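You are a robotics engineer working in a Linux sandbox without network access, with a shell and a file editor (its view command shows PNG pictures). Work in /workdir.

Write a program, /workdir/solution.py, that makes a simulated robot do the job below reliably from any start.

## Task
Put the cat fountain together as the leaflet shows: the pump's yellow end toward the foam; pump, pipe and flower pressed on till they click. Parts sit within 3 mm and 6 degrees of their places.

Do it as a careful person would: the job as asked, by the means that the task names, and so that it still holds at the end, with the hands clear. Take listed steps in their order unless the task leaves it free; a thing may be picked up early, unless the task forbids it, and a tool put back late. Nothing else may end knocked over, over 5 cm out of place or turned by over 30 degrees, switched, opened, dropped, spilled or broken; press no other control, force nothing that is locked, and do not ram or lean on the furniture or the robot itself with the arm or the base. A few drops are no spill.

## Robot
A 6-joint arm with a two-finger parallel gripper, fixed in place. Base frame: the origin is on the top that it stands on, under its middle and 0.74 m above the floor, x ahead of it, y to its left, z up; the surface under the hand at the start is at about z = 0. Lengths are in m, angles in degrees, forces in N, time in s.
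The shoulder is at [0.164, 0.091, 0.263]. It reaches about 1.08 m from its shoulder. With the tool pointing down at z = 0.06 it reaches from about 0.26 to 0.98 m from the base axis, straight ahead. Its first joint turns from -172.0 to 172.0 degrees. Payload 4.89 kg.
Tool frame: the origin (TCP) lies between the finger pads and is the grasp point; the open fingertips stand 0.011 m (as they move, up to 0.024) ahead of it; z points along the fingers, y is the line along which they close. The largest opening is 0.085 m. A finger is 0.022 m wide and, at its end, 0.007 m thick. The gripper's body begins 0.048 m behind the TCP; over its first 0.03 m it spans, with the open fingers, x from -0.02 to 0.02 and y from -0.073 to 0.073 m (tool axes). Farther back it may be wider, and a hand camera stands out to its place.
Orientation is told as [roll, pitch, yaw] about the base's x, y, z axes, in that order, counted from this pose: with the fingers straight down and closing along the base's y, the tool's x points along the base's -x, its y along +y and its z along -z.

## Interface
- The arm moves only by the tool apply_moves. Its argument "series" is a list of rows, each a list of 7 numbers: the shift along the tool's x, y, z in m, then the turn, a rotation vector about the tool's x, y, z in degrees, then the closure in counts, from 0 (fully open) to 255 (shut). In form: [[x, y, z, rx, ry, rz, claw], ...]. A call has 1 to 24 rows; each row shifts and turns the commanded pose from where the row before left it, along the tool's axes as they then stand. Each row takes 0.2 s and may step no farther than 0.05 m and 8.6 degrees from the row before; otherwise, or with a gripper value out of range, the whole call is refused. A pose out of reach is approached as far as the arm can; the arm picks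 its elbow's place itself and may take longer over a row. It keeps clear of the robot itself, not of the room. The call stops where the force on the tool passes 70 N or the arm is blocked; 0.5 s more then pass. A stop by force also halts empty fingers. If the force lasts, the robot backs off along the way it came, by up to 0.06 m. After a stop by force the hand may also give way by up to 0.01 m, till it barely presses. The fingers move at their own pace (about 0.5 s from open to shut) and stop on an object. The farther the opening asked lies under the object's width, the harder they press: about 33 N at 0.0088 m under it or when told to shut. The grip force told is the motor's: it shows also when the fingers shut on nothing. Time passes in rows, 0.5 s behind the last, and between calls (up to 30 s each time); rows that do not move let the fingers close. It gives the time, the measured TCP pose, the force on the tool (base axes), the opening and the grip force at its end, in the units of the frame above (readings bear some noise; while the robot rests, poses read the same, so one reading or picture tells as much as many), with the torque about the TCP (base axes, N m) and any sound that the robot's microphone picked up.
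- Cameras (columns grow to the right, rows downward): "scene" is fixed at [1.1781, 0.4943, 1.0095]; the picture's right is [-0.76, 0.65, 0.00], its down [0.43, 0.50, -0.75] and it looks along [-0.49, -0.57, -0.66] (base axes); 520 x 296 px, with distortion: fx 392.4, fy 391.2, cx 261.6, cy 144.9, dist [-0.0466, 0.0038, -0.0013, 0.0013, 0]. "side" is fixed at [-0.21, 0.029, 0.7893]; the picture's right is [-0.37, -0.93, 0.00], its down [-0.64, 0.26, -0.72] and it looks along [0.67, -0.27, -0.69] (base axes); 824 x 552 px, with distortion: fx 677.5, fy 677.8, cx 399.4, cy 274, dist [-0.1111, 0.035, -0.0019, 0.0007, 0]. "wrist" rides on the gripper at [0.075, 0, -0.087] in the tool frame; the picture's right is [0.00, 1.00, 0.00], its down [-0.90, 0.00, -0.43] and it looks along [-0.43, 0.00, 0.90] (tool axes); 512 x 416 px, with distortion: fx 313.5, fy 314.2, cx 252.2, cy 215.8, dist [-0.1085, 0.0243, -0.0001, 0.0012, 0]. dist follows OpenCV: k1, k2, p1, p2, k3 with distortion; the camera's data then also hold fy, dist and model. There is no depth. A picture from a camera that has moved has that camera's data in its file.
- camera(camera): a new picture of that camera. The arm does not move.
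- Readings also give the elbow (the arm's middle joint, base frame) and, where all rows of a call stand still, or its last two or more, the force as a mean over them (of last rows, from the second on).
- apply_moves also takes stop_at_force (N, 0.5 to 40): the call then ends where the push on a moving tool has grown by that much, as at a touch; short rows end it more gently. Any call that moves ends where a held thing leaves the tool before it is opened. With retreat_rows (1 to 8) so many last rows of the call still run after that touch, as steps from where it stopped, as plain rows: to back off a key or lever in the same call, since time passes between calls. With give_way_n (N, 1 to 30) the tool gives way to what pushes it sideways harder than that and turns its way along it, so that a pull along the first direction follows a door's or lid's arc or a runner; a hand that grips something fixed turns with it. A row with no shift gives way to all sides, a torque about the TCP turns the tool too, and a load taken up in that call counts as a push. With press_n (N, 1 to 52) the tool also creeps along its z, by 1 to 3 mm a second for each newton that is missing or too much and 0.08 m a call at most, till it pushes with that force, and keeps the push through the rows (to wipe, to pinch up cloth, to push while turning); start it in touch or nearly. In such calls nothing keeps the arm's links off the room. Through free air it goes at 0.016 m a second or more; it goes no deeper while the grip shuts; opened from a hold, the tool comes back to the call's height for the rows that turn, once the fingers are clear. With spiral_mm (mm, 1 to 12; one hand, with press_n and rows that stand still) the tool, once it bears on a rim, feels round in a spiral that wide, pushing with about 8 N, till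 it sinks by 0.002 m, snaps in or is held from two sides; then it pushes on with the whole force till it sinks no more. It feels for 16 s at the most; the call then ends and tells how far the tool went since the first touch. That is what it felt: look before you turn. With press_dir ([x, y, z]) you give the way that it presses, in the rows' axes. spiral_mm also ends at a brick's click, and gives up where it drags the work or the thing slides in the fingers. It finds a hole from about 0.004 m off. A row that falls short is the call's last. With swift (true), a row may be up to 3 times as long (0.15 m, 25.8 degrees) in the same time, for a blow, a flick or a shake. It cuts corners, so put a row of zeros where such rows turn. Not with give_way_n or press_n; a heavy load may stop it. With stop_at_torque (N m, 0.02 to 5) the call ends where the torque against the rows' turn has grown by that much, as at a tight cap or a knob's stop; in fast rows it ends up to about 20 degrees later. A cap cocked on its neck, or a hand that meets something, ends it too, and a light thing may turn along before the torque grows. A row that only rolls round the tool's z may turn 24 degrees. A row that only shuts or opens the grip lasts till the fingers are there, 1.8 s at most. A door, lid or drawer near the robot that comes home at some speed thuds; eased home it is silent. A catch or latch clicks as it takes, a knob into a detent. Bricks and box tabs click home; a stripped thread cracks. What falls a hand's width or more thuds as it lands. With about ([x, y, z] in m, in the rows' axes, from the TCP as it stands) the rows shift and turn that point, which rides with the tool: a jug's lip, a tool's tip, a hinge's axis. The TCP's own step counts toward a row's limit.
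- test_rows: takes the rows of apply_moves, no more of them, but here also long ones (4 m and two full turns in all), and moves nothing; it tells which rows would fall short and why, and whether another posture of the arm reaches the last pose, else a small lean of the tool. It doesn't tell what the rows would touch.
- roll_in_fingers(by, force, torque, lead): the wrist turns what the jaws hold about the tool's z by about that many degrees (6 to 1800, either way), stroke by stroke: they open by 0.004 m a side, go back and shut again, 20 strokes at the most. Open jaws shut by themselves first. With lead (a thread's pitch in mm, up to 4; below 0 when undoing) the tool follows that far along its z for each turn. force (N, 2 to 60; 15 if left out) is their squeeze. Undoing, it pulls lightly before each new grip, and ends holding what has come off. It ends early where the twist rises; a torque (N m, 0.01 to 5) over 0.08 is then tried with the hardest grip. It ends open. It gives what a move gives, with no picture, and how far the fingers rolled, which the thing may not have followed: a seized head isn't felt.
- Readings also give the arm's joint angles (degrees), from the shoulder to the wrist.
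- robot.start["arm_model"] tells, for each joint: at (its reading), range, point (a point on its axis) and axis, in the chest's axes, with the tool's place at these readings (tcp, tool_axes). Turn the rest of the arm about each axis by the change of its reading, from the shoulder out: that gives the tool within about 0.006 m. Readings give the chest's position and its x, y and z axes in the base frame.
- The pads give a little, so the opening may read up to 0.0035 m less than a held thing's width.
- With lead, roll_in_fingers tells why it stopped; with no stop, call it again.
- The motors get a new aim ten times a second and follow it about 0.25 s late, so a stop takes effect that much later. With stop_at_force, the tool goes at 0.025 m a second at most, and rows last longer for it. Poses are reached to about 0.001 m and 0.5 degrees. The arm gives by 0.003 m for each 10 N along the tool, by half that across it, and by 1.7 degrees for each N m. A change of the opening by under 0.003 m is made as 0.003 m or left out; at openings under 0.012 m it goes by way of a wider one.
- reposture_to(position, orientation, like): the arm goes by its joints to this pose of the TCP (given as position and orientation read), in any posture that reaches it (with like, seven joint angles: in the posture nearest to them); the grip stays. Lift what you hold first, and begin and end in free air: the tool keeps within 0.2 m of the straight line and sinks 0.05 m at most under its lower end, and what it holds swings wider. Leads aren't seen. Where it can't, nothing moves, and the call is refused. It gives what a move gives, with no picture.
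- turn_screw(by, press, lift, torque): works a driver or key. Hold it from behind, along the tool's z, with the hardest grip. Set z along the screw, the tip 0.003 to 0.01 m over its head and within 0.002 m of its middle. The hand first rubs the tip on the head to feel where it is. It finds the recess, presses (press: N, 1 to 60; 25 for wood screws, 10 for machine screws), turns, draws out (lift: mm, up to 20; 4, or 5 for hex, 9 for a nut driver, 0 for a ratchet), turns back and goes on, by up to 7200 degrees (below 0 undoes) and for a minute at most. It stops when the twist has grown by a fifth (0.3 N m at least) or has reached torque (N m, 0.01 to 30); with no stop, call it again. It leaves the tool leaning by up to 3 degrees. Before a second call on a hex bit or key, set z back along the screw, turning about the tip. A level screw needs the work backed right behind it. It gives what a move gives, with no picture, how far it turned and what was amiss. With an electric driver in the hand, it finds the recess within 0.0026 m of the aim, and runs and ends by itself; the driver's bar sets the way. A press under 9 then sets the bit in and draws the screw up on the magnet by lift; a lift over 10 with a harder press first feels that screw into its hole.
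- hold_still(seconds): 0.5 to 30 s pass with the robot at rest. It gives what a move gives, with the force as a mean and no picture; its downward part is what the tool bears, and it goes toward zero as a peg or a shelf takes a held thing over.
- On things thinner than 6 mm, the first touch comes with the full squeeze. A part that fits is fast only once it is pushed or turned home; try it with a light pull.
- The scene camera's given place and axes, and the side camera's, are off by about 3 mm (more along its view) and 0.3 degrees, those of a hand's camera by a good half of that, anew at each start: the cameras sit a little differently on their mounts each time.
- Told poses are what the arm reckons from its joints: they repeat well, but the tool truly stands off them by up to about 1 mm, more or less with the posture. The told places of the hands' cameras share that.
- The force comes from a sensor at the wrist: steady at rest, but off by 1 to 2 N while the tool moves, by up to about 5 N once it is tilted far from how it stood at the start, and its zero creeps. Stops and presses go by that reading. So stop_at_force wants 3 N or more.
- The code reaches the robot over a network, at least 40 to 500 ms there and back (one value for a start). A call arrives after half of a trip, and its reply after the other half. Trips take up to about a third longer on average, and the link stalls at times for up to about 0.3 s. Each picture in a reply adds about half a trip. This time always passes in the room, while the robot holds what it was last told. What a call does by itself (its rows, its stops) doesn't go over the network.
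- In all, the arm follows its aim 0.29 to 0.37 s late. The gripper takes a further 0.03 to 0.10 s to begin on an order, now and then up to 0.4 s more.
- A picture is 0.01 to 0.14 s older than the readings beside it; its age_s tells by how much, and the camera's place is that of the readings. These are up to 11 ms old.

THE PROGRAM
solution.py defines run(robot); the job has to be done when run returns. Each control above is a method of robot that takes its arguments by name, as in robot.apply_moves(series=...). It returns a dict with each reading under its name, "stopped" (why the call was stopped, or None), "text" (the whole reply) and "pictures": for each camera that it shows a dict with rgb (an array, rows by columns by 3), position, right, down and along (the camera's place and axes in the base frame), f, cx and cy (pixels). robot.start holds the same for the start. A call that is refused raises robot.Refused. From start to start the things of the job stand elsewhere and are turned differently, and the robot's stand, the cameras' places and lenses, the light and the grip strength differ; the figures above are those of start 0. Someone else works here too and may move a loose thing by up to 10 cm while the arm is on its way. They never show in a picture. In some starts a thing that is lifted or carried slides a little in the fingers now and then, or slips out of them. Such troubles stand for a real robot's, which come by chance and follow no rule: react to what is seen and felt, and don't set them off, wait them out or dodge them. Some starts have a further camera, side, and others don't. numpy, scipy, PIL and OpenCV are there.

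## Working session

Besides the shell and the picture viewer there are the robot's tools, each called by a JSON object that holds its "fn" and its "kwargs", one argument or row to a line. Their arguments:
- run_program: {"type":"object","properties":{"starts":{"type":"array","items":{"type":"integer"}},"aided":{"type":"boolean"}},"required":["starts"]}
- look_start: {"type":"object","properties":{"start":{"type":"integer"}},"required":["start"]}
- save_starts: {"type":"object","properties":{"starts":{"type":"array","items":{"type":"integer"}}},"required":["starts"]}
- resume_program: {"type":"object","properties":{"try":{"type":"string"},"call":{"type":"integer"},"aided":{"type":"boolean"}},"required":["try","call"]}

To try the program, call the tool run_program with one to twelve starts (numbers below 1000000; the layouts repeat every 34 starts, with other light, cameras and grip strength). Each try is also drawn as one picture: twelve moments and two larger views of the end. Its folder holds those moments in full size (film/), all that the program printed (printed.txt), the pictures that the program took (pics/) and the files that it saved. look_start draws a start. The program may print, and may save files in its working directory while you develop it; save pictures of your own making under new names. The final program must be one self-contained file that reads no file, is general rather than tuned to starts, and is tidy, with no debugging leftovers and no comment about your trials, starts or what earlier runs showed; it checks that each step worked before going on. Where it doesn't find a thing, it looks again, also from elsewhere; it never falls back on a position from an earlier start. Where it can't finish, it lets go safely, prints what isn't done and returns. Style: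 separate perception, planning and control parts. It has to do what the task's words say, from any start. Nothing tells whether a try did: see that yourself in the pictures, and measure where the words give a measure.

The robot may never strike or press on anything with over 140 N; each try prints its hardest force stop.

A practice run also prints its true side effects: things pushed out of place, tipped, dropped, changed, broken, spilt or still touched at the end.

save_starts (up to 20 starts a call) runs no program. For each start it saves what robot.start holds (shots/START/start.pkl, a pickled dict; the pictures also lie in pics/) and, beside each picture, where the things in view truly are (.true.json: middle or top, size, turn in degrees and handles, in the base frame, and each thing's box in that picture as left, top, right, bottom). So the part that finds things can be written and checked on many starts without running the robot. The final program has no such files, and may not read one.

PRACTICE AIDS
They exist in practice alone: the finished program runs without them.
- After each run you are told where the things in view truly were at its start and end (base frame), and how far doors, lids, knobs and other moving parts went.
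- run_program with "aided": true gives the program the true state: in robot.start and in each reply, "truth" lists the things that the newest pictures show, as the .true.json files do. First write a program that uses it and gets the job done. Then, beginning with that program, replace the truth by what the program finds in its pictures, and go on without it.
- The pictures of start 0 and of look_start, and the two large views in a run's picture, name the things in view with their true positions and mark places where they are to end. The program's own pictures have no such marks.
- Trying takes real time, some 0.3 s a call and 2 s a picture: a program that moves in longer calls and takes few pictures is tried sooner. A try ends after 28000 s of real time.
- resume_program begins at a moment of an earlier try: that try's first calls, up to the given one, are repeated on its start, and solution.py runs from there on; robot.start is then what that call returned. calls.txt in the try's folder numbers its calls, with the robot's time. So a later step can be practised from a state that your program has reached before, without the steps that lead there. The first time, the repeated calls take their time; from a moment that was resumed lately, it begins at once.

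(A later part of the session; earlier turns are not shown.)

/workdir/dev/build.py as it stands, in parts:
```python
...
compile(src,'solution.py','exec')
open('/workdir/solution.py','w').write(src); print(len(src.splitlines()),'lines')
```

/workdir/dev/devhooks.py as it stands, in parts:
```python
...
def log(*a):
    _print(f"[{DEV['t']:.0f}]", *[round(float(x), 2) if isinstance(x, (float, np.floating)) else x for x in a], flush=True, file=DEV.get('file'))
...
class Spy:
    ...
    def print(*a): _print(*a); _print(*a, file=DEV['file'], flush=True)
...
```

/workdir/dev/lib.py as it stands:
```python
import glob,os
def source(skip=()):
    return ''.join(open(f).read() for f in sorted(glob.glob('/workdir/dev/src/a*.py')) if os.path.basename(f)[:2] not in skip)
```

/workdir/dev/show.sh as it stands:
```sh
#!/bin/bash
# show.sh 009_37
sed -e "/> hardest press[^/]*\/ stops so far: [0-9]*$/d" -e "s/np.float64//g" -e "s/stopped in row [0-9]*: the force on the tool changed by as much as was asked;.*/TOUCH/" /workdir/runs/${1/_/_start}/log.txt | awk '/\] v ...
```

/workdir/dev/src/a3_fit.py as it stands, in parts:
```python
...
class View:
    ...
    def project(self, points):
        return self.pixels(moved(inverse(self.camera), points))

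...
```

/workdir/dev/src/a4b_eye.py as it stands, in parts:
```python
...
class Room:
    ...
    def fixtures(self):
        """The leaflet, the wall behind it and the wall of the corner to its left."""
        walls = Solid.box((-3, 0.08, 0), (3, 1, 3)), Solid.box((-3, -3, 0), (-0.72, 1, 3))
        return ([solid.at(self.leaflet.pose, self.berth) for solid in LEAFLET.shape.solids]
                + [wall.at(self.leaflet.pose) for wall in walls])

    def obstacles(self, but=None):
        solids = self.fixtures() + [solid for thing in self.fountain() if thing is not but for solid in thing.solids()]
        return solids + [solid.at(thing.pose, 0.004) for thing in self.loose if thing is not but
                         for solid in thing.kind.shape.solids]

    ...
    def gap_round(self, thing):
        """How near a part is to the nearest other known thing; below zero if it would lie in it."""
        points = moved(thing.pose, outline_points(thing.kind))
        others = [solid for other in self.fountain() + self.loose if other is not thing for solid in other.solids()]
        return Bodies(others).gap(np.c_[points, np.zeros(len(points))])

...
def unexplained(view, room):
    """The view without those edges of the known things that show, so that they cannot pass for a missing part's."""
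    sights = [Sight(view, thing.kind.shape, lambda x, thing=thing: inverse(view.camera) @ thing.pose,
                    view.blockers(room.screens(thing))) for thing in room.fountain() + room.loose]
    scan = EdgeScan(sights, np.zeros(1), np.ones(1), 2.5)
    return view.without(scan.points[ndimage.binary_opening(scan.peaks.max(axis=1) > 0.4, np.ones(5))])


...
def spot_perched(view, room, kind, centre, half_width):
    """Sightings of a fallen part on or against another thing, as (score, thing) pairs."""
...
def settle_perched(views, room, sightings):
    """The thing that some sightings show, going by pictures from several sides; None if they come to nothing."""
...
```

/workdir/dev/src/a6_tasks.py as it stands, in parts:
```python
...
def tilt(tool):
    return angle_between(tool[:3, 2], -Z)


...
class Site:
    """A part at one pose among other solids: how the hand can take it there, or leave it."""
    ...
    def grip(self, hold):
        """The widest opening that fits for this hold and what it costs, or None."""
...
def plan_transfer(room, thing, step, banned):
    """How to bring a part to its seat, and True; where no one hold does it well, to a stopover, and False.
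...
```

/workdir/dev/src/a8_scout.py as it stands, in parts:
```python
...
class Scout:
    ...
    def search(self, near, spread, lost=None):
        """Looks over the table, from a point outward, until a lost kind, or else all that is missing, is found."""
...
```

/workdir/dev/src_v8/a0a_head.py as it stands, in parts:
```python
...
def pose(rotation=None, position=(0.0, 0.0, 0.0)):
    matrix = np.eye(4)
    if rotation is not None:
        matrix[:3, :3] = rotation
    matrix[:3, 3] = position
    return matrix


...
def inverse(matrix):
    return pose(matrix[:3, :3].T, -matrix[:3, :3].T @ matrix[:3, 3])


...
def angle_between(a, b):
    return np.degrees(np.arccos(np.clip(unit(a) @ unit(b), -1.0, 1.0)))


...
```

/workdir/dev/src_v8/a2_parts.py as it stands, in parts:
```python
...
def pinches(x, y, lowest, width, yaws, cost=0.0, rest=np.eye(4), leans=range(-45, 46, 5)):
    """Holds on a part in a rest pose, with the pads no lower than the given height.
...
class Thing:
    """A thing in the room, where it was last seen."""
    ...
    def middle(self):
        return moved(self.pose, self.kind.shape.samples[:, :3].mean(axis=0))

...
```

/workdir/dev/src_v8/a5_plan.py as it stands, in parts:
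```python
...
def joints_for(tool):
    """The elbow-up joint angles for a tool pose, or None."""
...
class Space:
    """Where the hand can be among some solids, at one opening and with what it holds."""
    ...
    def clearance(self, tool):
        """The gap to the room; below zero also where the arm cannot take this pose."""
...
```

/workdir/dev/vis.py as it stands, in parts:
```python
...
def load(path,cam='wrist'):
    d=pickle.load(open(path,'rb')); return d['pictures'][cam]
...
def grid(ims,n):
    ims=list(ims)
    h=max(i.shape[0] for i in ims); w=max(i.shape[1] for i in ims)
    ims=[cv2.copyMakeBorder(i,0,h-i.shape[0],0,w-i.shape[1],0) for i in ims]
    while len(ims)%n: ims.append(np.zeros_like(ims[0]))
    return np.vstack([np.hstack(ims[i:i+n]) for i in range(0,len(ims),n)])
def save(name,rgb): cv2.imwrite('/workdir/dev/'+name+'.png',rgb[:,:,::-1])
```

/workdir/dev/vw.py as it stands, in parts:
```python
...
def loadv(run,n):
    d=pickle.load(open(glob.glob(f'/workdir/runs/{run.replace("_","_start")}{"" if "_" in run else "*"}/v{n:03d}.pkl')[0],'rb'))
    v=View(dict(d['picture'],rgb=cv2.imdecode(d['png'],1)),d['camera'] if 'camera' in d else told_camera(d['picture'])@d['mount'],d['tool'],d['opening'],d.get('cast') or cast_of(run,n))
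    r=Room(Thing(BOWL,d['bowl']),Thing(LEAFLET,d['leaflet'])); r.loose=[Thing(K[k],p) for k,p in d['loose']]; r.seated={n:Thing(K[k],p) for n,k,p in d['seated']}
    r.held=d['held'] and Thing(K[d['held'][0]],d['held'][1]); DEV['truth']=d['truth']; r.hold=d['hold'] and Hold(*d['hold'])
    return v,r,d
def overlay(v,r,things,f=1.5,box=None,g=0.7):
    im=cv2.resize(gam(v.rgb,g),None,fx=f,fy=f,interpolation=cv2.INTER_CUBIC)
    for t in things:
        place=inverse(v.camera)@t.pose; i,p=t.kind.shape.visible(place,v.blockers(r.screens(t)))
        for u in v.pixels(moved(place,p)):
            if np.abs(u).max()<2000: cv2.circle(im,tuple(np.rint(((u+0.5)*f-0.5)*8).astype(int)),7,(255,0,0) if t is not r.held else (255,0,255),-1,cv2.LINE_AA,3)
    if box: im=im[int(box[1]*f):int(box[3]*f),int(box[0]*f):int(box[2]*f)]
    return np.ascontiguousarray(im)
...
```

```bash
cd /workdir/dev; cat > t_120.py <<'E'
import sys; sys.argv=['x']
from vw import *
np.set_printoptions(precision=3,suppress=True)
ims=[]
views=[]
for n in (14,15,16,17,20,21):
    v,r,d=loadv('038_120',n); views.append((v,r))
    u=v.project(np.array([0.263,0.227,0.028])).round().astype(int)
    ims.append(overlay(v,r,[],4,(u[0]-60,u[1]-55,u[0]+60,u[1]+55),0.5))
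save('a',grid(ims,3))
E
python3 t_120.py; ls /workdir/runs/038_start120 | head; ./show.sh 038_120 | grep examined | cut -c1-200
```

```text
calls.txt
film
film.png
log.txt
pics
printed.txt
solution.py
v001.pkl
v002.pkl
v003.pkl
[138] examined [(0.63, None, 17, 29, 1), (0.63, None, 17, 29, 1), (0.62, None, 17, 29, 1), (0.62, None, 17, 29, 1), (0.39, None, 24, 62, 1)]
[167] examined [(0.65, None, 17, 29, 1), (0.58, None, 24, 64, 1), (0.57, None, 24, 65, 1), (0.53, None, 13, 20, -1), (0.51, None, 13, 19, 0)]
[195] examined [(0.63, None, 18, 29, 1), (0.63, None, 18, 29, 1), (0.62, None, 18, 28, 1), (0.44, None, 38, 120, -2), (0.39, None, 24, 62, 0)]
[225] examined [(0.64, None, 17, 30, 1), (0.63, None, 17, 28, 1), (0.62, None, 17, 28, 1), (0.5, None, 24, 64, 0), (0.49, None, 24, 65, 0)]
[252] examined [(0.64, None, 18, 29, 1), (0.64, None, 18, 29, 1), (0.63, None, 18, 30, 1), (0.45, None, 39, 123, -1), (0.39, None, 40, 124, -1)]
[288] examined [(0.66, None, 16, 26, 1), (0.65, None, 16, 25, 1), (0.65, None, 16, 25, 0), (0.47, None, 25, 64, 0), (0.46, None, 25, 64, 0)]
[515] examined [(0.4, None, 17, 31, 0), (0.4, None, 17, 30, 0), (0.3, None, 36, 120, -3), (0.3, None, 36, 120, -3), (0.24, None, 35, 115, -4)]
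[590] examined [(0.67, None, 17, 29, 1), (0.67, None, 17, 28, 1), (0.67, None, 17, 28, 1), (0.39, None, 24, 96, -3), (0.39, None, 37, 120, -3)]
[657] examined [(0.44, None, 16, 27, 0), (0.43, None, 17, 29, 0), (0.42, None, 44, 146, -1), (0.3, None, 28, 75, -3), (0.28, None, 21, 77, -3)]
[913] examined [(0.46, None, 17, 30, 1), (0.46, None, 17, 29, 0), (0.37, None, 26, 70, 1), (0.36, None, 11, 11, -1), (0.35, None, 26, 71, 1)]
[1074] examined [(0.08, None, 33, 101, -7), (0.06, None, 18, 80, -5), (0.05, None, 38, 102, -4), (0.05, None, 28, 79, -8), (0.05, None, 38, 102, -4)]
[1137] examined [(0.35, None, 18, 32, 0), (0.34, None, 18, 31, 0), (0.22, None, 41, 129, -2), (0.21, None, 31, 106, -2), (0.18, None, 31, 74, 1)]
```

View /workdir/dev/a.png

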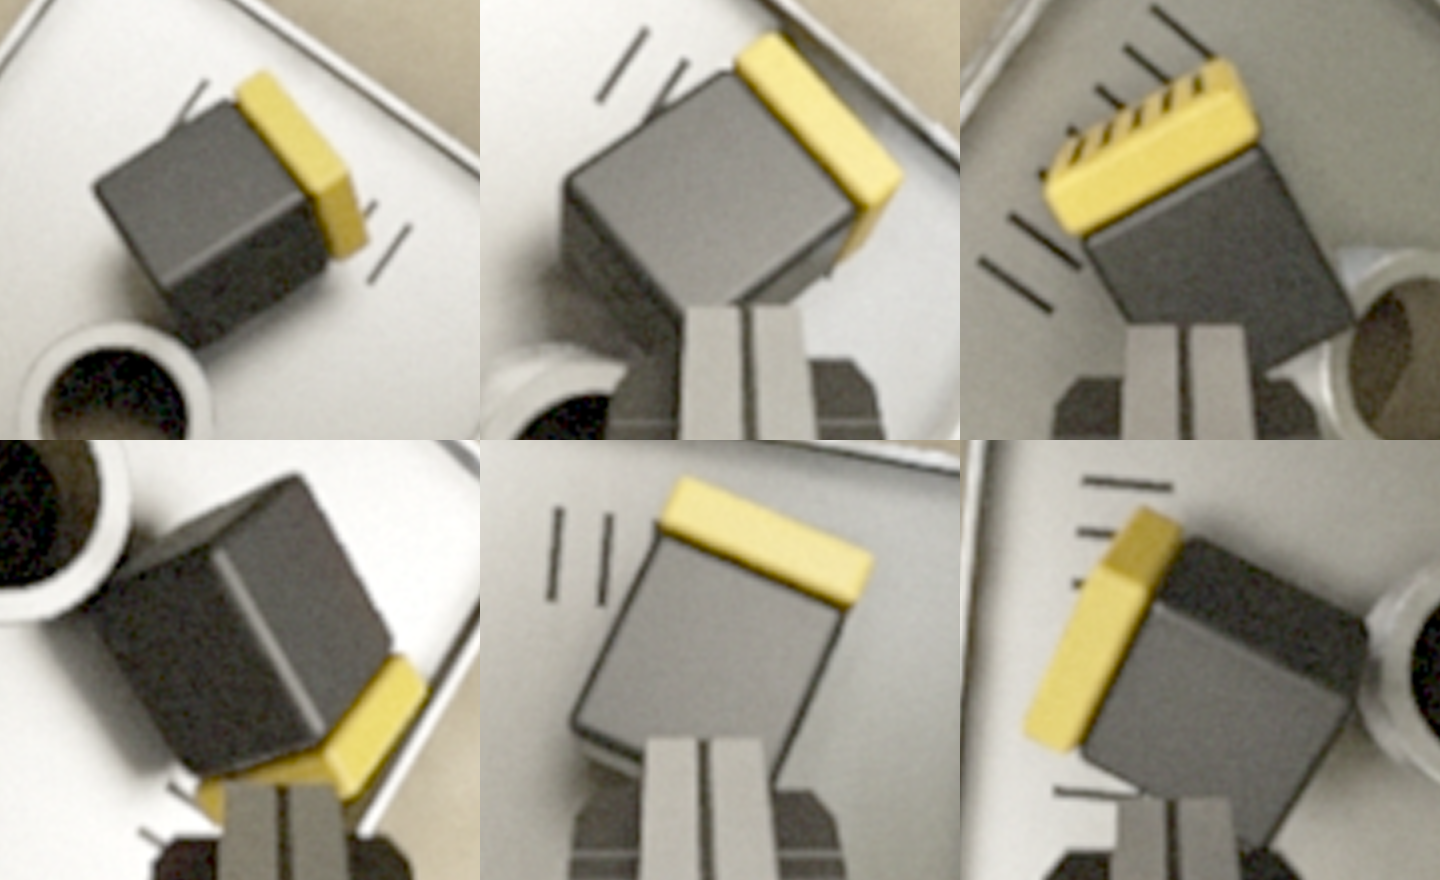

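```bash
cd /workdir/dev; cat src/a0b_hand.py src/a5_plan.py; sed -n 36,140p src/a4a_find.py
```

```text
# ======================================================================================
# Hand model
# ======================================================================================

WIDEST = 0.0853
PAD = 0.011
POINTING_DOWN = pose(np.diag([-1.0, 1.0, -1.0]))
CAMERA_MOUNT = shift(0.075, 0.0, -0.0878) @ turn(Y, -25.5) @ turn(Z, 90)


def tip_reach(opening):
    """How far the fingertips stand ahead of the tool's origin; they swing on an arc."""
    return np.sqrt(0.0571 ** 2 - (0.0376 - (0.085 - opening) / 2) ** 2) - 0.032


def hand_balls(opening):
    """The hand as rows of x, y, z and radius in the tool's frame."""
    inner, tip = opening / 2, tip_reach(opening)
    outline = np.array([(0.02, 0.007, -0.06), (PAD, inner, tip - 0.0375), (PAD, inner, tip), (PAD, inner + 0.007, tip),
                        (0.0135, inner + 0.013, tip - 0.02), (0.0135, inner + 0.018, tip - 0.0375),
                        (0.0195, inner + 0.032, tip - 0.051), (0.02, 0.07, -0.075)])
    rail = np.vstack([np.linspace(a, b, 2 + int(np.linalg.norm(b - a) / 0.008)) for a, b in zip(outline, outline[1:])])
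    fingers = np.vstack([rail * (x, y, 1) for x in (-1, 0, 1) for y in (-1, 1)])
    palm = [(0, 0, -0.068, 0.02), (0, 0, -0.1, 0.041), (0, 0, -0.13, 0.041), (0, 0, -0.16, 0.041)]
    camera = [(0.079, 0, -0.097, 0.03), (0.05, 0, -0.125, 0.025)]
    return np.vstack([np.c_[fingers, np.zeros(len(fingers))], palm, camera])


def hand_solids(opening):
    """What the hand hides from its own camera, in the tool's frame."""
    inner, tip = opening / 2, tip_reach(opening)
    solids = [Solid.box((-0.04, -0.04, -0.2), (0.021, 0.04, -0.047))]
    for side in (-1, 1):
        solids.append(Solid.box((-0.0125, side * (inner - 0.0003), tip - 0.04),
                                (0.0125, side * (inner + 0.014), tip + 0.001)))
        solids.append(Solid.box((-0.02, side * (inner - 0.002), -0.08), (0.02, side * (inner + 0.033), tip - 0.036)))
    return solids


# ======================================================================================
# Planning: the arm and the room
# ======================================================================================

SHOULDER = np.array([0.06, 0.0, 0.2631])
UPPER_ARM, FOREARM, SIDE_STEP, WRIST_LINK, HAND_LENGTH = 0.425, 0.392, 0.134, 0.1, 0.242
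JOINTS_LOW = np.array([-168.0, -30.0, 10.0, -60.0, 20.0, -171.0])
JOINTS_HIGH = np.array([168.0, 108.0, 157.5, 268.0, 160.0, 171.0])
TABLE = Solid.box((-3, -3, -1), (3, 3, 0))
STAND = [Solid.box((-0.125, -0.22, 0.07), (0.148, 0.122, 0.1)), Solid.drum(0.12, 0.0, 0.07),
         Solid.drum(0.075, 0.1, 0.2).at(shift(0.06))]
POLE = Solid.drum(0.03, 0.1, 1.2).at(shift(-0.08, -0.168))
ROW_LENGTH, ROW_TURN = 0.04, 7.5


def cross(a, b):
    return np.array([a[1] * b[2] - a[2] * b[1], a[2] * b[0] - a[0] * b[2], a[0] * b[1] - a[1] * b[0]])


def joints_for(tool):
    """The elbow-up joint angles for a tool pose, or None."""
    ahead = tool[:3, 2]
    wrist = tool[:3, 3] - HAND_LENGTH * ahead - SHOULDER
    radius = np.hypot(wrist[0], wrist[1])
    if radius < SIDE_STEP + 0.01:
        return None
    pan = np.arctan2(wrist[1], wrist[0]) - np.arcsin(SIDE_STEP / radius)
    out, side = np.array([np.cos(pan), np.sin(pan), 0.0]), np.array([-np.sin(pan), np.cos(pan), 0.0])
    link = unit(cross(ahead, side))
    far, high = (wrist - WRIST_LINK * link) @ out, wrist[2] - WRIST_LINK * link[2]
    cosine = (far ** 2 + high ** 2 - UPPER_ARM ** 2 - FOREARM ** 2) / (2 * UPPER_ARM * FOREARM)
    if abs(cosine) > 1:
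        return None
    elbow = np.arccos(cosine)
    lift = np.arctan2(far, high) - np.arctan2(FOREARM * np.sin(elbow), UPPER_ARM + FOREARM * cosine)
    pitch = lift + elbow + np.pi / 2 - np.arctan2(link @ out, link[2])
    roll = np.arctan2(cross(tool[:3, 0], link) @ ahead, -link @ tool[:3, 0])
    return np.degrees([pan, lift, elbow, pitch, np.arccos(np.clip(ahead @ side, -1, 1)), roll])


def balls(start, end, radius, count):
    return np.c_[np.linspace(start, end, count), np.full(count, radius)]


def posture(joints):
    """The tool's pose, and the shoulder with the upper arm, the forearm and the wrist as balls."""
    pan, lift, elbow, pitch, swing, roll = np.radians(joints)
    out, side = np.array([np.cos(pan), np.sin(pan), 0.0]), np.array([-np.sin(pan), np.cos(pan), 0.0])
    upper, lower, link = (out * np.sin(angle) + Z * np.cos(angle)
                          for angle in (lift, lift + elbow, lift + elbow + np.pi / 2 - pitch))
    bend = SHOULDER + UPPER_ARM * upper
    end = bend + FOREARM * lower
    wrist = end + SIDE_STEP * side + WRIST_LINK * link
    ahead = side * np.cos(swing) + cross(side, link) * np.sin(swing)
    x = -link * np.cos(roll) - cross(ahead, link) * np.sin(roll)
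    tool = pose(np.column_stack([x, cross(ahead, x), ahead]), wrist + HAND_LENGTH * ahead)
    near = np.vstack([balls(SHOULDER, SHOULDER + 0.16 * side, 0.06, 4), balls(SHOULDER - 0.1 * Z, SHOULDER, 0.06, 3),
                      balls(SHOULDER + 0.138 * side, bend + 0.138 * side, 0.052, 9)])
    middle = np.vstack([balls(bend, bend + 0.138 * side, 0.06, 4),
                        balls(bend + 0.015 * side, end + 0.015 * side, 0.076, 9)])
    far = np.vstack([balls(end - 0.013 * side, end + 0.127 * side, 0.042, 4),
                     balls(wrist - 0.11 * link, wrist + 0.01 * link, 0.042, 4),
                     balls(wrist - 0.02 * ahead, wrist + 0.07 * ahead, 0.042, 3)])
    return tool, near, middle, far


class Bodies:
    """Many solids, to be measured against many balls at once."""

    def __init__(self, solids):
        self.normals = np.vstack([solid.normals for solid in solids])
        self.offsets = np.concatenate([solid.offsets for solid in solids])
        self.firsts = np.cumsum([0] + [len(solid.offsets) for solid in solids[:-1]])

    def gap(self, rows):
        gaps = np.maximum.reduceat(self.normals @ rows[:, :3].T - self.offsets[:, None], self.firsts)
        return float((gaps.min(axis=0) - rows[:, 3]).min())


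def rows_between(start, goal, length=ROW_LENGTH):
    return max(distance(start, goal) / length, turn_between(start, goal) / ROW_TURN)


def straight(start, goal, length=ROW_LENGTH):
    """Poses along the straight line to the goal, one for each row."""
    count = max(1, int(np.ceil(rows_between(start, goal, length))))
    return [between(start, goal, (index + 1) / count) for index in range(count)]


class Space:
    """Where the hand can be among some solids, at one opening and with what it holds."""

    STAND, POLE = Bodies(STAND), Bodies([POLE])

    def __init__(self, solids, opening, load=np.zeros((0, 3))):
        self.room = Bodies([TABLE] + solids)
        self.hand = np.vstack([hand_balls(opening), np.c_[load, np.zeros(len(load))]])

    def clearance(self, tool):
        """The gap to the room; below zero also where the arm cannot take this pose."""
        joints = joints_for(tool)
        if joints is None:
            return -1.0
        slack = 0.02 * min((joints - JOINTS_LOW).min(), (JOINTS_HIGH - joints).min())
        _, near, middle, far = posture(joints)
        hand = np.c_[moved(tool, self.hand[:, :3]), self.hand[:, 3]]
        outer = np.vstack([hand, far])
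        own = min((spatial.distance.cdist(outer[:, :3], near[:, :3]) - outer[:, 3:] - near[:, 3]).min(),
                  self.STAND.gap(np.vstack([outer, middle])), self.POLE.gap(np.vstack([outer, middle, near])))
        thick = hand[:, 3] > 0
        return min(slack, 5 * (own - 0.014), self.room.gap(hand[~thick]),
                   self.room.gap(np.vstack([hand[thick], far, middle])) - 0.008)

    def least_clearance(self, start, goal):
        least = self.clearance(start)
        for tool in straight(start, goal, 0.012):
            if least < 0:
                break
            least = min(least, self.clearance(tool))
        return least

    def _sweep(self, first, last, needed):
        """The poses of a move by the joints, one for each row, or None if it comes too close."""
        rough = [posture(joints)[0] for joints in np.linspace(first, last, 9)]
        rows = 8 * max(rows_between(a, b) for a, b in zip(rough, rough[1:]))
        tools = [posture(joints)[0] for joints in np.linspace(first, last, 2 * int(rows + 1) + 1)[1:]]
        if all(self.clearance(tool) >= needed(tool) for tool in tools[3::4] + tools):
            return tools[1::2]
        return None

    def route(self, start, goal):
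        """A clear way to the goal, as direct as may be, or None."""
        return self._route(start, goal, 0.025) or self._route(start, goal, 0.008)

    def _route(self, start, goal, margin):
        ends = [(end, self.clearance(end) - 0.002) for end in (start, goal)]
        if ends[0][1] < -0.9 or ends[1][1] < -0.002:
            return None

        def needed(tool):
            return min([margin] + [gap + 0.15 * distance(tool, end) for end, gap in ends])

        stops = [start, goal] + [via for via in detours(start) + detours(goal) if self.clearance(via) >= needed(via)]
        joints = [joints_for(stop) for stop in stops]
        lengths = np.array([[0.02 + distance(a, b) + turn_between(a, b) / 900 for a in stops] for b in stops])
        sweeps = {}
        while True:
            before = csgraph.dijkstra(lengths, indices=0, return_predecessors=True)[1]
            if before[1] < 0:
                return None
            legs = [(before[1], 1)]
            while legs[0][0] != 0:
                legs.insert(0, (before[legs[0][0]], legs[0][0]))
            for a, b in legs:
                sweeps[a, b] = sweeps.get((a, b)) or self._sweep(joints[a], joints[b], needed)
                if not sweeps[a, b]:
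                    lengths[a, b] = 0
                    break
            else:
                return [tool for leg in legs for tool in sweeps[leg]]


def detours(tool):
    """Poses by which to leave or reach a tight one: higher up, farther back, aside, or upright at an easy radius."""
    vias = [raised(tool, height) for height in (0.04, 0.09, 0.15)] + [tool @ shift(z=-back) for back in (0.05, 0.12)]
    vias += [shift(x, y, z) @ tool for x, y in circle(0.07, 6) for z in (0.01, 0.05)]
    joints = joints_for(tool)
    for lift, elbow in ((10.0, 122.0), (0.0, 112.0), (25.0, 85.0)):
        vias.append(posture([np.clip(joints[0], -90, 90), lift, elbow, lift + elbow, 90.0, joints[5]])[0])
    return vias


    """How much of a shape's outline at this pose is in the picture and not hidden."""
    place = inverse(view.camera) @ where
    points = shape.visible(place, view.blockers(solids))[1]
    return view.contains(view.pixels(moved(place, points))).sum() / max(1, len(shape.visible(place)[0]))


def plainness(view, shape, where, solids=()):
    """How far the colours, and the share of the outline that shows, bear out a fit."""
    return min(1.0, share_seen(view, shape, where, solids) / 0.6) * colours_seen(view, shape, where, solids)


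def recognise(view, kind, guess, solids, slide=0.005, twist=6.0, reach=12.0):
    """The pose of a part that lies on the table near the guess. The score also counts its plainness."""
    middle, rolls = Thing(kind, guess).middle(), kind is FLOWER and abs(guess[2, 2]) < 0.5
    pivot = flat_pose(*middle[:2], heading(guess[:2, 2]), middle[2])
    sigma = (slide, slide, 0.0004, 8.0 if rolls else 0.2, 0.2, twist)
    where, score = refit(view, kind.shape, guess, sigma, solids, pivot, reach, 1.5 if kind.shape.turned else 1.0)
    return Found(where, score * plainness(view, kind.shape, where, solids))


class Overhead:
    """A picture redrawn on level planes as if seen from above, to slide the shapes over."""

    DIRECTIONS, UNSEEN = 8, 0.3

    def __init__(self, view, centre, half_width, cell, solids=()):
        self.view, self.cell, self.solids, self.layers = view, cell, solids, {}
        steps = np.arange(-half_width, half_width, 4 * cell)
        points = np.stack(np.meshgrid(centre[0] + steps, centre[1] + steps, [0.02]), axis=-1).reshape(-1, 3)
        seen = moved(inverse(view.camera), points)
        shows = view.contains(view.pixels(seen)) & (seen[:, 2] > 0)
        low, high = (points[shows].min(axis=0), points[shows].max(axis=0)) if shows.any() else (points[0], points[0])
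        self.xs, self.ys = (np.arange(low[axis], high[axis] + 2 * cell, cell) for axis in (0, 1))
        columns, rows = np.meshgrid(*(np.arange(0.0, size, 4) + 1.5 for size in view.size))
        rays = np.stack([columns, rows], axis=-1).reshape(-1, 1, 2)
        lens = np.array([[view.focal[0], 0, view.centre[0]], [0, view.focal[1], view.centre[1]], [0, 0, 1]])
        rays = np.c_[cv2.undistortPoints(rays, lens, view.lens)[:, 0], np.ones(len(rays))]
        rays *= (view.camera[2, 3] / np.maximum(-rays @ view.camera[2, :3], 0.05))[:, None]
        hidden = np.any([solid.hides(rays) for solid in view.blockers(solids)] or [np.zeros(len(rays))], axis=0)
        self.open = cv2.resize(1 - hidden.reshape(rows.shape).astype(np.float32), tuple(map(int, view.size)))

    def layer(self, z):
        """Maps of the edges by direction, and of the colours, on the plane nearest to this height."""
        level = round(z / (2 * self.cell))
        if level not in self.layers:
            points = np.stack(np.meshgrid(self.xs, self.ys, [level * 2 * self.cell]), axis=-1)[:, :, 0]
            pixels = self.view.project(points)
            shows = (self.view.contains(pixels, 3) & (lookup(self.open, pixels) > 0.9)).astype(np.float32)
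            image = cv2.GaussianBlur(lookup(self.view.vivid, pixels), (0, 0), 0.8)
            gx, gy = (cv2.Sobel(image, cv2.CV_32F, dx, 1 - dx, scale=0.125) for dx in (1, 0))
            xx, xy, yy = ((a * b).mean(axis=2) for a, b in ((gx, gx), (gx, gy), (gy, gy)))
            edges = []
            for angle in np.arange(self.DIRECTIONS) * 2 * np.pi / self.DIRECTIONS:
                normal = (xx + yy) / 2 - float(np.cos(angle)) * (xx - yy) / 2 - float(np.sin(angle)) * xy
                steep = np.maximum(0, np.sqrt(np.maximum(0, 5 * normal - 4 * (xx + yy))) - self.view.grain)
                edges.append(cv2.GaussianBlur(steep / (steep + 2.0 + 2 * self.view.grain), (0, 0), 0.9))
            edges = [edge - 0.5 * across for edge, across in zip(edges, np.roll(edges, self.DIRECTIONS // 2, axis=0))]
            colours = [lookup(colour, pixels) for colour in self.view.colours]
            self.layers[level] = [shows * (chart - self.UNSEEN / 2) for chart in edges + colours]
        return self.layers[level]

    def _mean(self, points, charts):
        """For every cell, the mean of the charts at these offsets from it."""
        total = np.zeros((len(self.ys), len(self.xs)), np.float32)
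        height, width = total.shape
        for (x, y, z), chart in zip(points, charts):
            dx, dy = round(x / self.cell), round(y / self.cell)
            if abs(dx) < width and abs(dy) < height:
                total[max(0, -dy):height - max(0, dy), max(0, -dx):width - max(0, dx)] += \
                    self.layer(z)[chart][max(0, dy):height + min(0, dy), max(0, dx):width + min(0, dx)]
        return total / len(points) + self.UNSEEN / 2

    def candidates(self, kind, rest, count):
        """The likeliest poses of a kind that lies in this rest pose."""
        index, points = kind.shape.visible(POINTING_DOWN @ shift(z=-0.6) @ rest)
        samples = kind.shape.samples[index]
        some = np.searchsorted(np.cumsum(samples[:, 14]), (np.arange(64) + 0.5) / 64 * samples[:, 14].sum())
        radius = np.linalg.norm(moved(rest, points)[:, :2], axis=1).max()
        period = kind.period if rest[2, 2] > 0.99 else 360
        yaws = np.linspace(0, period, int(period / np.clip(np.degrees(2.5 * self.cell / radius), 3, 12)), False)
        scores = []
        for yaw in yaws:
            place = turn(Z, yaw) @ rest
            along = samples[some, 3:6] @ place[:3, :3].T
            charts = np.rint(heading(along.T) / 180 * self.DIRECTIONS).astype(int) % self.DIRECTIONS
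            colours = [self._mean(moved(place, spots), [self.DIRECTIONS + colour] * len(spots))
                       for colour, spots in kind.shape.patches(rest)]
            scores.append(self._mean(moved(place, points[some]), charts) * colour_match(colours))
        scores = np.array(scores)
        peaks = np.argwhere((scores == ndimage.maximum_filter(scores, (5, 9, 9), mode=("wrap", "nearest", "nearest")))
                            & (scores > max(0.05, 0.5 * scores.max())))
        peaks = peaks[np.argsort(-scores[tuple(peaks.T)])[:count]]
        return [flat_pose(self.xs[x], self.ys[y], yaws[yaw]) @ rest for yaw, y, x in peaks]

    def find(self, kind, count=4, rests=None):
        """Sightings of a kind on the table, the best first."""
        found = [recognise(self.view, kind, guess, self.solids, 1.7 * self.cell, 4.2, 8.0)
                 for rest in rests or kind.rests[:1] for guess in self.candidates(kind, rest, count)]
        return sorted(found, key=lambda sighting: -sighting.score)
```

```bash
cd /workdir/dev; cat > t_120b.py <<'E'
import sys,time; sys.argv=['x']
from vw import *
np.set_printoptions(precision=3,suppress=True)
L=[loadv('038_120',n) for n in (14,15,16,17)]
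room=L[-1][1]; room.fallen.add(PUMP)
views=[unexplained(v,room) for v,_,_ in L]
t=time.time()
s=spot_perched(views[0],room,PUMP,np.array([0.263,0.227,0]),0.25)
for v in views[1:]: s+=spot_perched(v,room,PUMP,np.array([0.263,0.227,0.03]),0.04+PUMP.radius)
th=settle_perched(views[1:],room,s)
print(time.time()-t, th.pose, th.middle())
room.loose.append(th)
src=Site(PUMP,th.pose,room.obstacles(th))
tk=[h for h in PUMP.holds if src.grip(h)]
print('takers',len(tk),len(PUMP.holds),[(round(tilt(th.pose@h.tool)),h.width) for h in tk])
t=time.time()
tr,d=plan_transfer(room,th,STEPS[0],[]); print(time.time()-t,d,tr and (tr.cost,tr.target,tilt(th.pose@tr.hold.tool),tilt(tr.target@tr.hold.tool)))
pickle.dump(th.pose,open('p120.pkl','wb'))
ims=[]
for v,_,_ in L:
    u=v.project(np.array([0.263,0.227,0.028])).round().astype(int)
    ims.append(overlay(v,room,[th],3.3,(u[0]-60,u[1]-55,u[0]+60,u[1]+55),0.5))
save('a',grid(ims,4))
E
python3 t_120b.py | cut -c1-250; grep -h "slipped on the way\|left the fingers" /workdir/runs/03[4-8]*/log.txt | cut -d: -f1 | sort | uniq -c
```

```text
[0] perched [(0.74, None, 10, 27), (0.34, None, 32, 93), (0.49, None, 35, 120), (0.67, None, 19, 62), (0.32, None, 39, 96)]
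[0] perched [(0.65, None, 16, 29), (0.4, None, 26, 89), (0.26, None, 39, 104), (0.26, None, 30, 98)]
[0] perched [(0.7, None, 13, 23), (0.45, None, 28, 96), (0.46, None, 25, 84), (0.41, None, 28, 87), (0.15, None, 32, 108)]
[0] perched [(0.49, None, 33, 93), (0.65, None, 13, 26), (0.46, None, 19, 70), (0.42, None, 35, 110), (0.46, None, 33, 115)]
[0] examined [(0.61, None, 17, 28, 1), (0.6, None, 17, 28, 1), (0.6, None, 17, 28, 1), (0.6, None, 17, 28, 1), (0.38, None, 24, 62, 1)]
6.000916242599487 [[-0.835  0.475  0.277  0.261]
 [-0.55  -0.743 -0.382  0.231]
 [ 0.024 -0.471  0.882  0.017]
 [ 0.     0.     0.     1.   ]] [0.261 0.222 0.033]
takers 0 148 []
0.5427913665771484 True None
      1 dish
      4 filter holder
      2 first filter
      3 flower
      3 foam
      4 pump
     17 then
```

```bash
cd /workdir/dev; cat > t_120c.py <<'E'
import sys,time; sys.argv=['x']
from vw import *
np.set_printoptions(precision=3,suppress=True)
v,room,_=loadv('038_120',17); room.fallen.add(PUMP)
th=Thing(PUMP,pickle.load(open('p120.pkl','rb')),perched=True)
dish=[t for t in room.loose if t.kind is DISH][0]
print(inverse(dish.pose)@th.pose)
for infl in (0.004,0.001):
  for name,solids in (('none',[]),('floor',[s.at(dish.pose,infl) for s in DISH.shape.solids[:2] if len(s.offsets)<=6]),('dish',[s.at(dish.pose,infl) for s in DISH.shape.solids]),('all',room.obstacles())):
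    src=Site(PUMP,th.pose,solids+room.fixtures())
    out=[]
    for low in (0.013,0.018,0.021):
        hs=pinches(0,0,low,0.036,(0,180))
        out.append([round(tilt(th.pose@h.tool)) for h in hs if src.grip(h)].__len__()); src.grips={}
    print(infl,name,len(solids),out)
print([len(s.offsets) for s in DISH.shape.solids])
h=pinches(0,0,0.018,0.036,(0,180),leans=[0])
for x in h: print(joints_for(th.pose@x.tool), Space([],0.043).clearance(th.pose@x.tool))
E
python3 t_120c.py | cut -c1-250
```

```text
[[-0.93  -0.333 -0.155 -0.049]
 [ 0.366 -0.816 -0.447  0.002]
 [ 0.022 -0.472  0.881  0.016]
 [ 0.     0.     0.     1.   ]]
0.004 none 0 [20, 20, 20]
0.004 floor 1 [0, 20, 20]
0.004 dish 2 [0, 20, 20]
0.004 all 23 [0, 20, 20]
0.001 none 0 [20, 20, 20]
0.001 floor 1 [20, 20, 20]
0.001 dish 2 [20, 20, 20]
0.001 all 23 [0, 20, 20]
[6, 18]
[ -2.283  11.685 154.602 147.968  68.24  141.169] 0.020018212009912516
[ -2.283  11.685 154.602 147.968  68.24  -38.831] 0.020018212009912516
```

```bash
cd /workdir/dev; cat > t_drops.py <<'E'
import sys,re,os; sys.argv=['x']
from vw import *
for d in sorted(glob.glob('/workdir/runs/*')):
    if not os.path.exists(d+'/log.txt') or not os.path.exists(d+'/solution.py'): continue
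    src=open(d+'/solution.py').read()
    if 'STRESS' in src.upper(): continue
    L=open(d+'/log.txt').read().splitlines()
    for i,l in enumerate(L):
        m=re.match(r'(.*): the part has (slipped on the way|left the fingers)',l)
        if m and m[1]!='then':
            run=os.path.basename(d).replace('_start','_')
            nb=[int(x.split()[2]) for x in L[:i] if re.search(r'\] view \d',x)]
            j=next((k for k in range(i,len(L)) if 'gripped' in L[k]),len(L))
            na=[int(x.split()[2]) for x in L[:j] if re.search(r'\] view \d',x)]
            try:
                v0,r0,_=loadv(run,nb[-1]+(1 if 'way' in l else 0)); v,r,_=loadv(run,na[-1]); k=r0.held.kind
                th=min((t for t in r.loose if t.kind is k),key=lambda t:np.linalg.norm(t.middle()-v.tool[:3,3]))
                b=inverse(r.bowl.pose)@th.pose; h=inverse(r0.bowl.pose)@r0.held.pose
                print(run,k.name,'hand',(h[:3,3]*1e3).round(),'->',(b[:3,3]*1e3).round(),'tilt',round(angle_between(th.pose[:3,2],Z)),'gap',round(r.gap_round(th)*1e3),'perched' if any('examined' in x for x in L[i:j]) else '')
            except Exception as e: print(run,m[1],'?',repr(e)[:40])
E
python3 t_drops.py 2>&1 | cut -c1-130; cat stress.py | head -40
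```

```text
009_38 filter hand [ -56. -333.   32.] -> [-241. -289.    0.] tilt 0 gap 70 
010_55 pipe hand [235. 353.  32.] -> [230. 353.   0.] tilt 0 gap 25 
011_44 dish hand [-230.   -9.   33.] -> [-230.   -8.    0.] tilt 0 gap 16 
027_74 pump hand [-161. -204.   77.] -> [-170. -202.   -0.] tilt 0 gap 37 
027_74 pipe hand [ 37. 156.  80.] -> [ 75. 221.  12.] tilt 93 gap 123 
027_74 dish hand [-330. -242.   77.] -> [-329. -241.    1.] tilt 0 gap 138 
027_75 dish hand [-153.  177.   76.] -> [-156.  176.    0.] tilt 0 gap 30 
027_80 filter hand [-179. -188.   94.] -> [-223. -228.   -0.] tilt 0 gap 107 
027_80 filter hand [-223. -228.   76.] -> [-240. -240.   -0.] tilt 0 gap 124 
027_82 pipe hand [-288. -207.   87.] -> [-281. -211.   12.] tilt 93 gap 37 
027_83 dish hand [-207.  144.   77.] -> [-207.  144.    0.] tilt 0 gap 39 
027_84 pipe hand [-301.  288.   90.] -> [-264.  321.   12.] tilt 93 gap 64 
034_102 flower hand [-114. -270.  109.] -> [-162. -321.   -0.] tilt 0 gap 223 
034_105 pump hand [ 41. 102. 100.] -> [ 60. 175.  -0.] tilt 0 gap 41 
034_105 foam hand [-26. 421.  76.] -> [-25. 421.  -0.] tilt 0 gap 177 
034_107 holder hand [ -27. -370.   77.] -> [ -27. -371.    0.] tilt 0 gap 32 
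034_107 holder hand [ -27. -370.   78.] -> [ -27. -367.    0.] tilt 0 gap 35 
035_114 pump hand [118. -48. 123.] -> [126. -45.  -0.] tilt 4 gap 4 perched
035_114 dish hand [ 102. -243.   77.] -> [ 102. -243.    0.] tilt 0 gap 33 
035_115 filter hand [219. 379.  77.] -> [222. 377.  -0.] tilt 0 gap 101 
035_116 flower hand [-311. -271.   77.] -> [-220. -212.   27.] tilt 180 gap 115 
035_117 filter hand [ 30. 149.  59.] -> [ 30. 150.  -0.] tilt 0 gap 25 
035_118 foam hand [ -62. -259.  105.] -> [ -70. -310.   -0.] tilt 0 gap 25 
037_119 foam hand [276. 179.  93.] -> [298. 194.  -0.] tilt 0 gap 86 
037_119 holder hand [ -44. -207.   78.] -> [ -47. -205.    1.] tilt 0 gap 30 
038_120 pump ? ValueError('min() iterable argument is e
038_121 flower hand [  98. -113.  130.] -> [  52. -181.   -0.] tilt 0 gap 83 
038_125 holder hand [-252.   69.   77.] -> [-251.   70.    1.] tilt 0 gap 32 
038_126 pump hand [-297.   58.   92.] -> [-337.   61.   -0.] tilt 0 gap 39 


# ---- stress harness
_insert = Job.insert
ST = dict(rng=None, n={}, t0=None, kind=None)
class Abort(Exception): pass
def stress_insert(self, step, planned):
    arm, room, scout, kind = self.arm, self.room, self.scout, step.kind
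    if ST['rng'] is None:
        ST['rng'] = np.random.default_rng(int(abs(room.bowl.pose[0, 3]) * 1e7) + SEED)
        ST['modes'] = MODES(ST['rng']) if callable(MODES) else MODES
        log('DROP plan', ST['modes'])
    rng, n = ST['rng'], ST['n'].get(step.name, 0)
    modes = ST['modes'].get(step.name, '')
    if ST['t0']: print('recovered', step.name, 'after', round(DEV['t'] - ST['t0']))
    ST['t0'] = None
    if n >= len(modes):
        return _insert(self, step, planned)
    ST['n'][step.name] = n + 1
    space = scout.space()
    if modes[n] == 'r':
        goal = plan_peek(space, kind, raised(planned, hover_height(kind, planned)), room.hold)
        route = space.route(arm.aim, goal)
        k = max(1, int(len(route) * rng.uniform(*SHARE)))
        while k > 22:
            arm.follow(route[:k - 12]); route = route[k - 12:]; k = 12
        arm._send(route[:k])
    elif modes[n] in 'pb':
        others = [t for t in room.loose]
        for i in range(400):
            w = np.array([t.kind.radius + kind.radius for t in others]) ** 2
            perch = room.bowl if modes[n] == 'b' or not others else others[rng.choice(len(others), p=w / w.sum())]
            pts = outline_points(perch.kind); lim = np.abs(pts[:, :2]).max(axis=0) + 0.3 * kind.radius
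            spot = moved(perch.pose, (*rng.uniform(-lim, lim), 0))[:2]
            held = arm.tool @ inverse(room.hold.tool)
            if perch is room.bowl: held = between(held, planned, rng.uniform(0.5, 1.0))
            where = turn(Z, rng.uniform(-40, 40)) @ pose(held[:3, :3]); where[:2, 3] = spot - moved(where, outline_points(kind).mean(axis=0))[:2]
            where = raised(where, 0.07 - moved(where, outline_points(kind))[:, 2].min())
            while where[2, 3] < 0.2 and space.clearance(where @ room.hold.tool) < 0.02: where = raised(where, 0.005)
            tool = where @ room.hold.tool
```

```bash
cd /workdir/dev; sed -n 41,80p stress.py; cat st_a.py st_b.py; cat src/a1_shapes.py | sed -n 1,122p; sed -n 1,25p src/a4a_find.py
```

```text
            if where[2, 3] < 0.2 and (route := space.route(arm.aim, tool)):
                arm.follow(route); log('DROP over', perch.kind.name); break
    else:
        sites = stopovers(kind, kind.rests[0], room.held.pose, room.obstacles(), room.spots())[:40]
        pts = outline_points(kind)
        for i in range(4000):
            spot = sites[rng.integers(len(sites))].where[:2, 3]
            R = Rotation.random(random_state=rng).as_matrix()
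            if R[2, 2] > (-0.3 if modes[n] == 'f' else 0.5) + i / 4000: continue
            where = pose(R, (*spot, 0.0)); where[:3, 3] -= moved(where, pts.mean(axis=0)) - (*spot, 0)
            where = raised(where, rng.uniform(0.02, 0.08) - moved(where, pts)[:, 2].min())
            tool = where @ room.hold.tool
            if space.clearance(tool) > 0.012 and Space(room.obstacles(), WIDEST).clearance(tool) > 0.012:
                route = space.route(arm.aim, tool)
                if route:
                    arm.follow(route); break
    held = arm.tool @ inverse(room.hold.tool)
    log('DROP', step.name, modes[n], held[:3, 3], angle_between(held[:3, 2], Z), 'from bowl', (inverse(room.bowl.pose) @ held)[:2, 3])
    arm.set_opening(min(WIDEST, room.hold.width + 0.02))
    arm.wait()
    room.held.pose = self.origin = held
    self.abandon()
    ST.update(t0=DEV['t'], kind=kind, scout=scout, n0=DEV['n'], at=held[:3, 3])
    raise Setback("stress drop")
Job.insert = stress_insert
_shoot = Scout.shoot
def shoot(self):
    if ST['t0'] and DEV['n'] - ST['n0'] > CAP and not self.room.held:
        ST['t0'] = None; tools = []
        c = np.array(min(DEV['truth'][ST['kind'].name][:2], key=lambda t: np.linalg.norm(np.array(t['centre']) - ST['at']))['centre'])
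        log('DROP failed', c)
        for _ in range(3):
            if v := self.look_at(c, 0.2 + ST['kind'].radius, None, tools, 25): tools.append(v.tool)
        raise Abort()
    return _shoot(self)
Scout.shoot = shoot
_run2 = run
def run(robot):
    try: _run2(robot)
    except Abort: print('ABORTED')
SEED=0; SHARE=(0.3,1.0)
MODES={'pump':'tf','foam':'tf','first filter':'f','second filter':'t','flower':'ft'}
SEED=1; SHARE=(0.15,0.85); CAP=16
def MODES(rng):
    first = int(rng.integers(2, 6))
    return {s.name: ('pb' if i < 5 else 'b') for i, s in enumerate(STEPS) if i >= first}
# ======================================================================================
# Part models
# ======================================================================================

SIDES = np.array([X, -X, Y, -Y, Z, -Z])
DARKER, EITHER, LIGHTER = -1.0, 0.0, 1.0
TEAL, BLUE, YELLOW, GREEN, DARK, PALE, GREY, DIM, BARE = range(9)


def rounded_rectangle(x0, x1, y0, y1, radius=0.0):
    """Corner points, anticlockwise."""
    corners = ((x1, y1, -1, -1), (x0, y1, 1, -1), (x0, y0, 1, 1), (x1, y0, -1, 1))
    points = []
    for quarter, (x, y, sx, sy) in enumerate(corners):
        for angle in np.radians(90 * quarter + np.linspace(0, 90, 4 if radius else 1)):
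            points.append((x + radius * (sx + np.cos(angle)), y + radius * (sy + np.sin(angle))))
    return np.array(points)


def circle(radius, count=28):
    angles = np.arange(count) * 2 * np.pi / count
    return np.reshape(radius, (-1, 1)) / np.cos(np.pi / count) * np.c_[np.cos(angles), np.sin(angles)]


class Shape:
    """The edges and colours that a thing shows in a picture, and the solids that it fills.

    An edge sample is directed and has the thing on its left. It shows while its left
    face is turned to the camera and its right face away (a zero normal sets no
    condition). A rounded edge shows one radius farther to the right. The bowl's outer
    edges have no teal beyond them, which tells them from the highlights on its rim.
    """

    def __init__(self, spacing=0.002, turned=False):
        self.spacing = spacing
        self.turned = turned  # it looks alike from all sides, and has soft edges
        self.samples = np.zeros((0, 16))
        self.solids = []
        self.spots = []

    def edge(self, start, end, left=(0, 0, 0), right=(0, 0, 0), radius=0.0, tone=EITHER, weight=1.0, ends_teal=False):
        if not weight:
            return
        start, end = np.asarray(start, float), np.asarray(end, float)
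        length = np.linalg.norm(end - start)
        count = max(1, round(length / self.spacing))
        points = start + np.outer((np.arange(count) + 0.5) / count, end - start)
        weight *= min(1.0, length / self.spacing)
        common = np.r_[unit(end - start), left, right, radius, tone, weight, ends_teal]
        self.samples = np.vstack([self.samples, np.c_[points, np.tile(common, (count, 1))]])

    def mark(self, outline, z, facing=1, **look):
        """An outline on a face that looks up, or with a facing of -1 down."""
        for a, b in zip(outline, np.roll(outline, -facing, axis=0)):
            self.edge((*a, z), (*b, z), left=facing * Z, **look)

    def prism(self, outline, bottom, top, foot=0.5, **look):
        """The silhouette of an upright prism; foot weighs its lower edge, often in shadow."""
        sides = unit(np.roll(outline, -1, axis=0) - outline)
        normals = np.c_[sides[:, 1], -sides[:, 0], np.zeros(len(sides))]
        low = dict(look, weight=foot * look.get("weight", 1.0))
        for a, b, normal, before in zip(outline, np.roll(outline, -1, axis=0), normals,
                                        np.roll(normals, 1, axis=0)):
            self.edge((*a, top), (*b, top), Z, normal, **look)
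            self.edge((*b, top), (*a, top), normal, Z, **look)
            self.edge((*a, bottom), (*b, bottom), normal, -Z, **low)
            self.edge((*b, bottom), (*a, bottom), -Z, normal, **low)
            if top - bottom > 0.004:
                self.edge((*a, bottom), (*a, top), before, normal, **look)
                self.edge((*a, top), (*a, bottom), normal, before, **look)

    def block(self, low, high, radius, **look):
        """A box with rounded edges."""
        (x0, y0, z0), (x1, y1, z1) = np.add(low, radius), np.subtract(high, radius)
        self.prism(rounded_rectangle(x0, x1, y0, y1), z0, z1, radius=radius, **look)
        self.solids.append(Solid.box(low, high))

    def cylinder(self, radius, bottom, top, ends=(1.0, 1.0), crease=0.0, **look):
        """A cylinder about z; ends weighs its lower and upper rims, and crease their near halves."""
        self.edge((0, 0, bottom), (0, 0, top), radius=radius, **look)
        self.edge((0, 0, top), (0, 0, bottom), radius=radius, **look)
        rim = circle(radius)
        for a, b in zip(rim, np.roll(rim, -1, axis=0)):
            normal = unit(np.r_[a + b, 0.0])
            for z, end, weight in ((bottom, -Z, ends[0]), (top, Z, ends[1])):
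                rim_look = dict(look, weight=weight * look.get("weight", 1.0))
                first, second = ((*a, z), (*b, z)) if end[2] > 0 else ((*b, z), (*a, z))
                self.edge(first, second, end, normal, **rim_look)
                self.edge(second, first, normal, end, **rim_look)
                self.edge(first, second, end, -normal, weight=weight * crease)
        self.solids.append(Solid.drum(radius, bottom, top))

    def slots(self, middle, half_length, half_width, count, z):
        """Two rows of dark slots, a centimetre apart, on both sides of the middle."""
        for x, y in itertools.product((-middle, middle), (np.arange(count) - count // 2) * 0.01):
            self.mark(rounded_rectangle(x - half_length, x + half_length, y - half_width, y + half_width),
                      z, tone=DARKER, weight=0.6)

    def paint(self, colour, *grids, up=SIDES):
        """A patch that has to show this colour while one of these sides is up, as grids of xs, ys and zs."""
        self.spots.append((colour, np.array([point for grid in grids for point in itertools.product(*grid)]), up))

    def patches(self, where):
        top = SIDES[np.argmax(SIDES @ where[2, :3])]
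        return [(colour, points) for colour, points, sides in self.spots if np.max(np.dot(sides, top)) > 0.5]

    def visible(self, place, blockers=()):
        """The samples that show with the shape at this place in the camera's frame."""
        samples = self.samples
        towards = unit(inverse(place)[:3, 3] - samples[:, :3])
        left, right = samples[:, 6:9], samples[:, 9:12]
        shows = (((left * towards).sum(axis=1) > 0) | ~left.any(axis=1)) & ((right * towards).sum(axis=1) <= 0)
        outward = np.cross(samples[:, 3:6], towards)
        shows &= np.linalg.norm(outward, axis=1) > 0.2
        points = samples[:, :3] + samples[:, 12:13] * unit(outward)
        seen = moved(place, points)
        shows &= seen[:, 2] > 0.02
        for solid in [own.at(place, -0.0015) for own in self.solids] + list(blockers):
            shows[shows] = ~solid.hides(seen[shows])
        return np.flatnonzero(shows), points[shows]


# ======================================================================================
# Perception: finding things
# ======================================================================================

Found = namedtuple("Found", "pose score")


def colour_match(means):
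    return np.prod([0.2 + 0.8 * mean for mean in means], axis=0)


def colours_seen(view, shape, where, solids=()):
    """How well the picture has the shape's colours at this pose, from 0.2 or less up to 1."""
    means, blockers = [], view.blockers(solids) + [own.at(inverse(view.camera) @ where) for own in shape.solids]
    if shape.turned:
        where = where @ turn(Z, heading(-(inverse(where) @ view.camera)[:2, 3]))
    for colour, spots in shape.patches(where):
        points = moved(inverse(view.camera) @ where, spots)
        pixels = view.pixels(points)
        hidden = np.any([solid.hides(points) & (solid.gaps(points) > 0.001) for solid in blockers], axis=0)
        shows = view.contains(pixels) & ~hidden
        means.append(lookup(view.colours[colour], pixels[None, shows]).mean() if shows.any() else 0.6)
    return float(colour_match(means))
```

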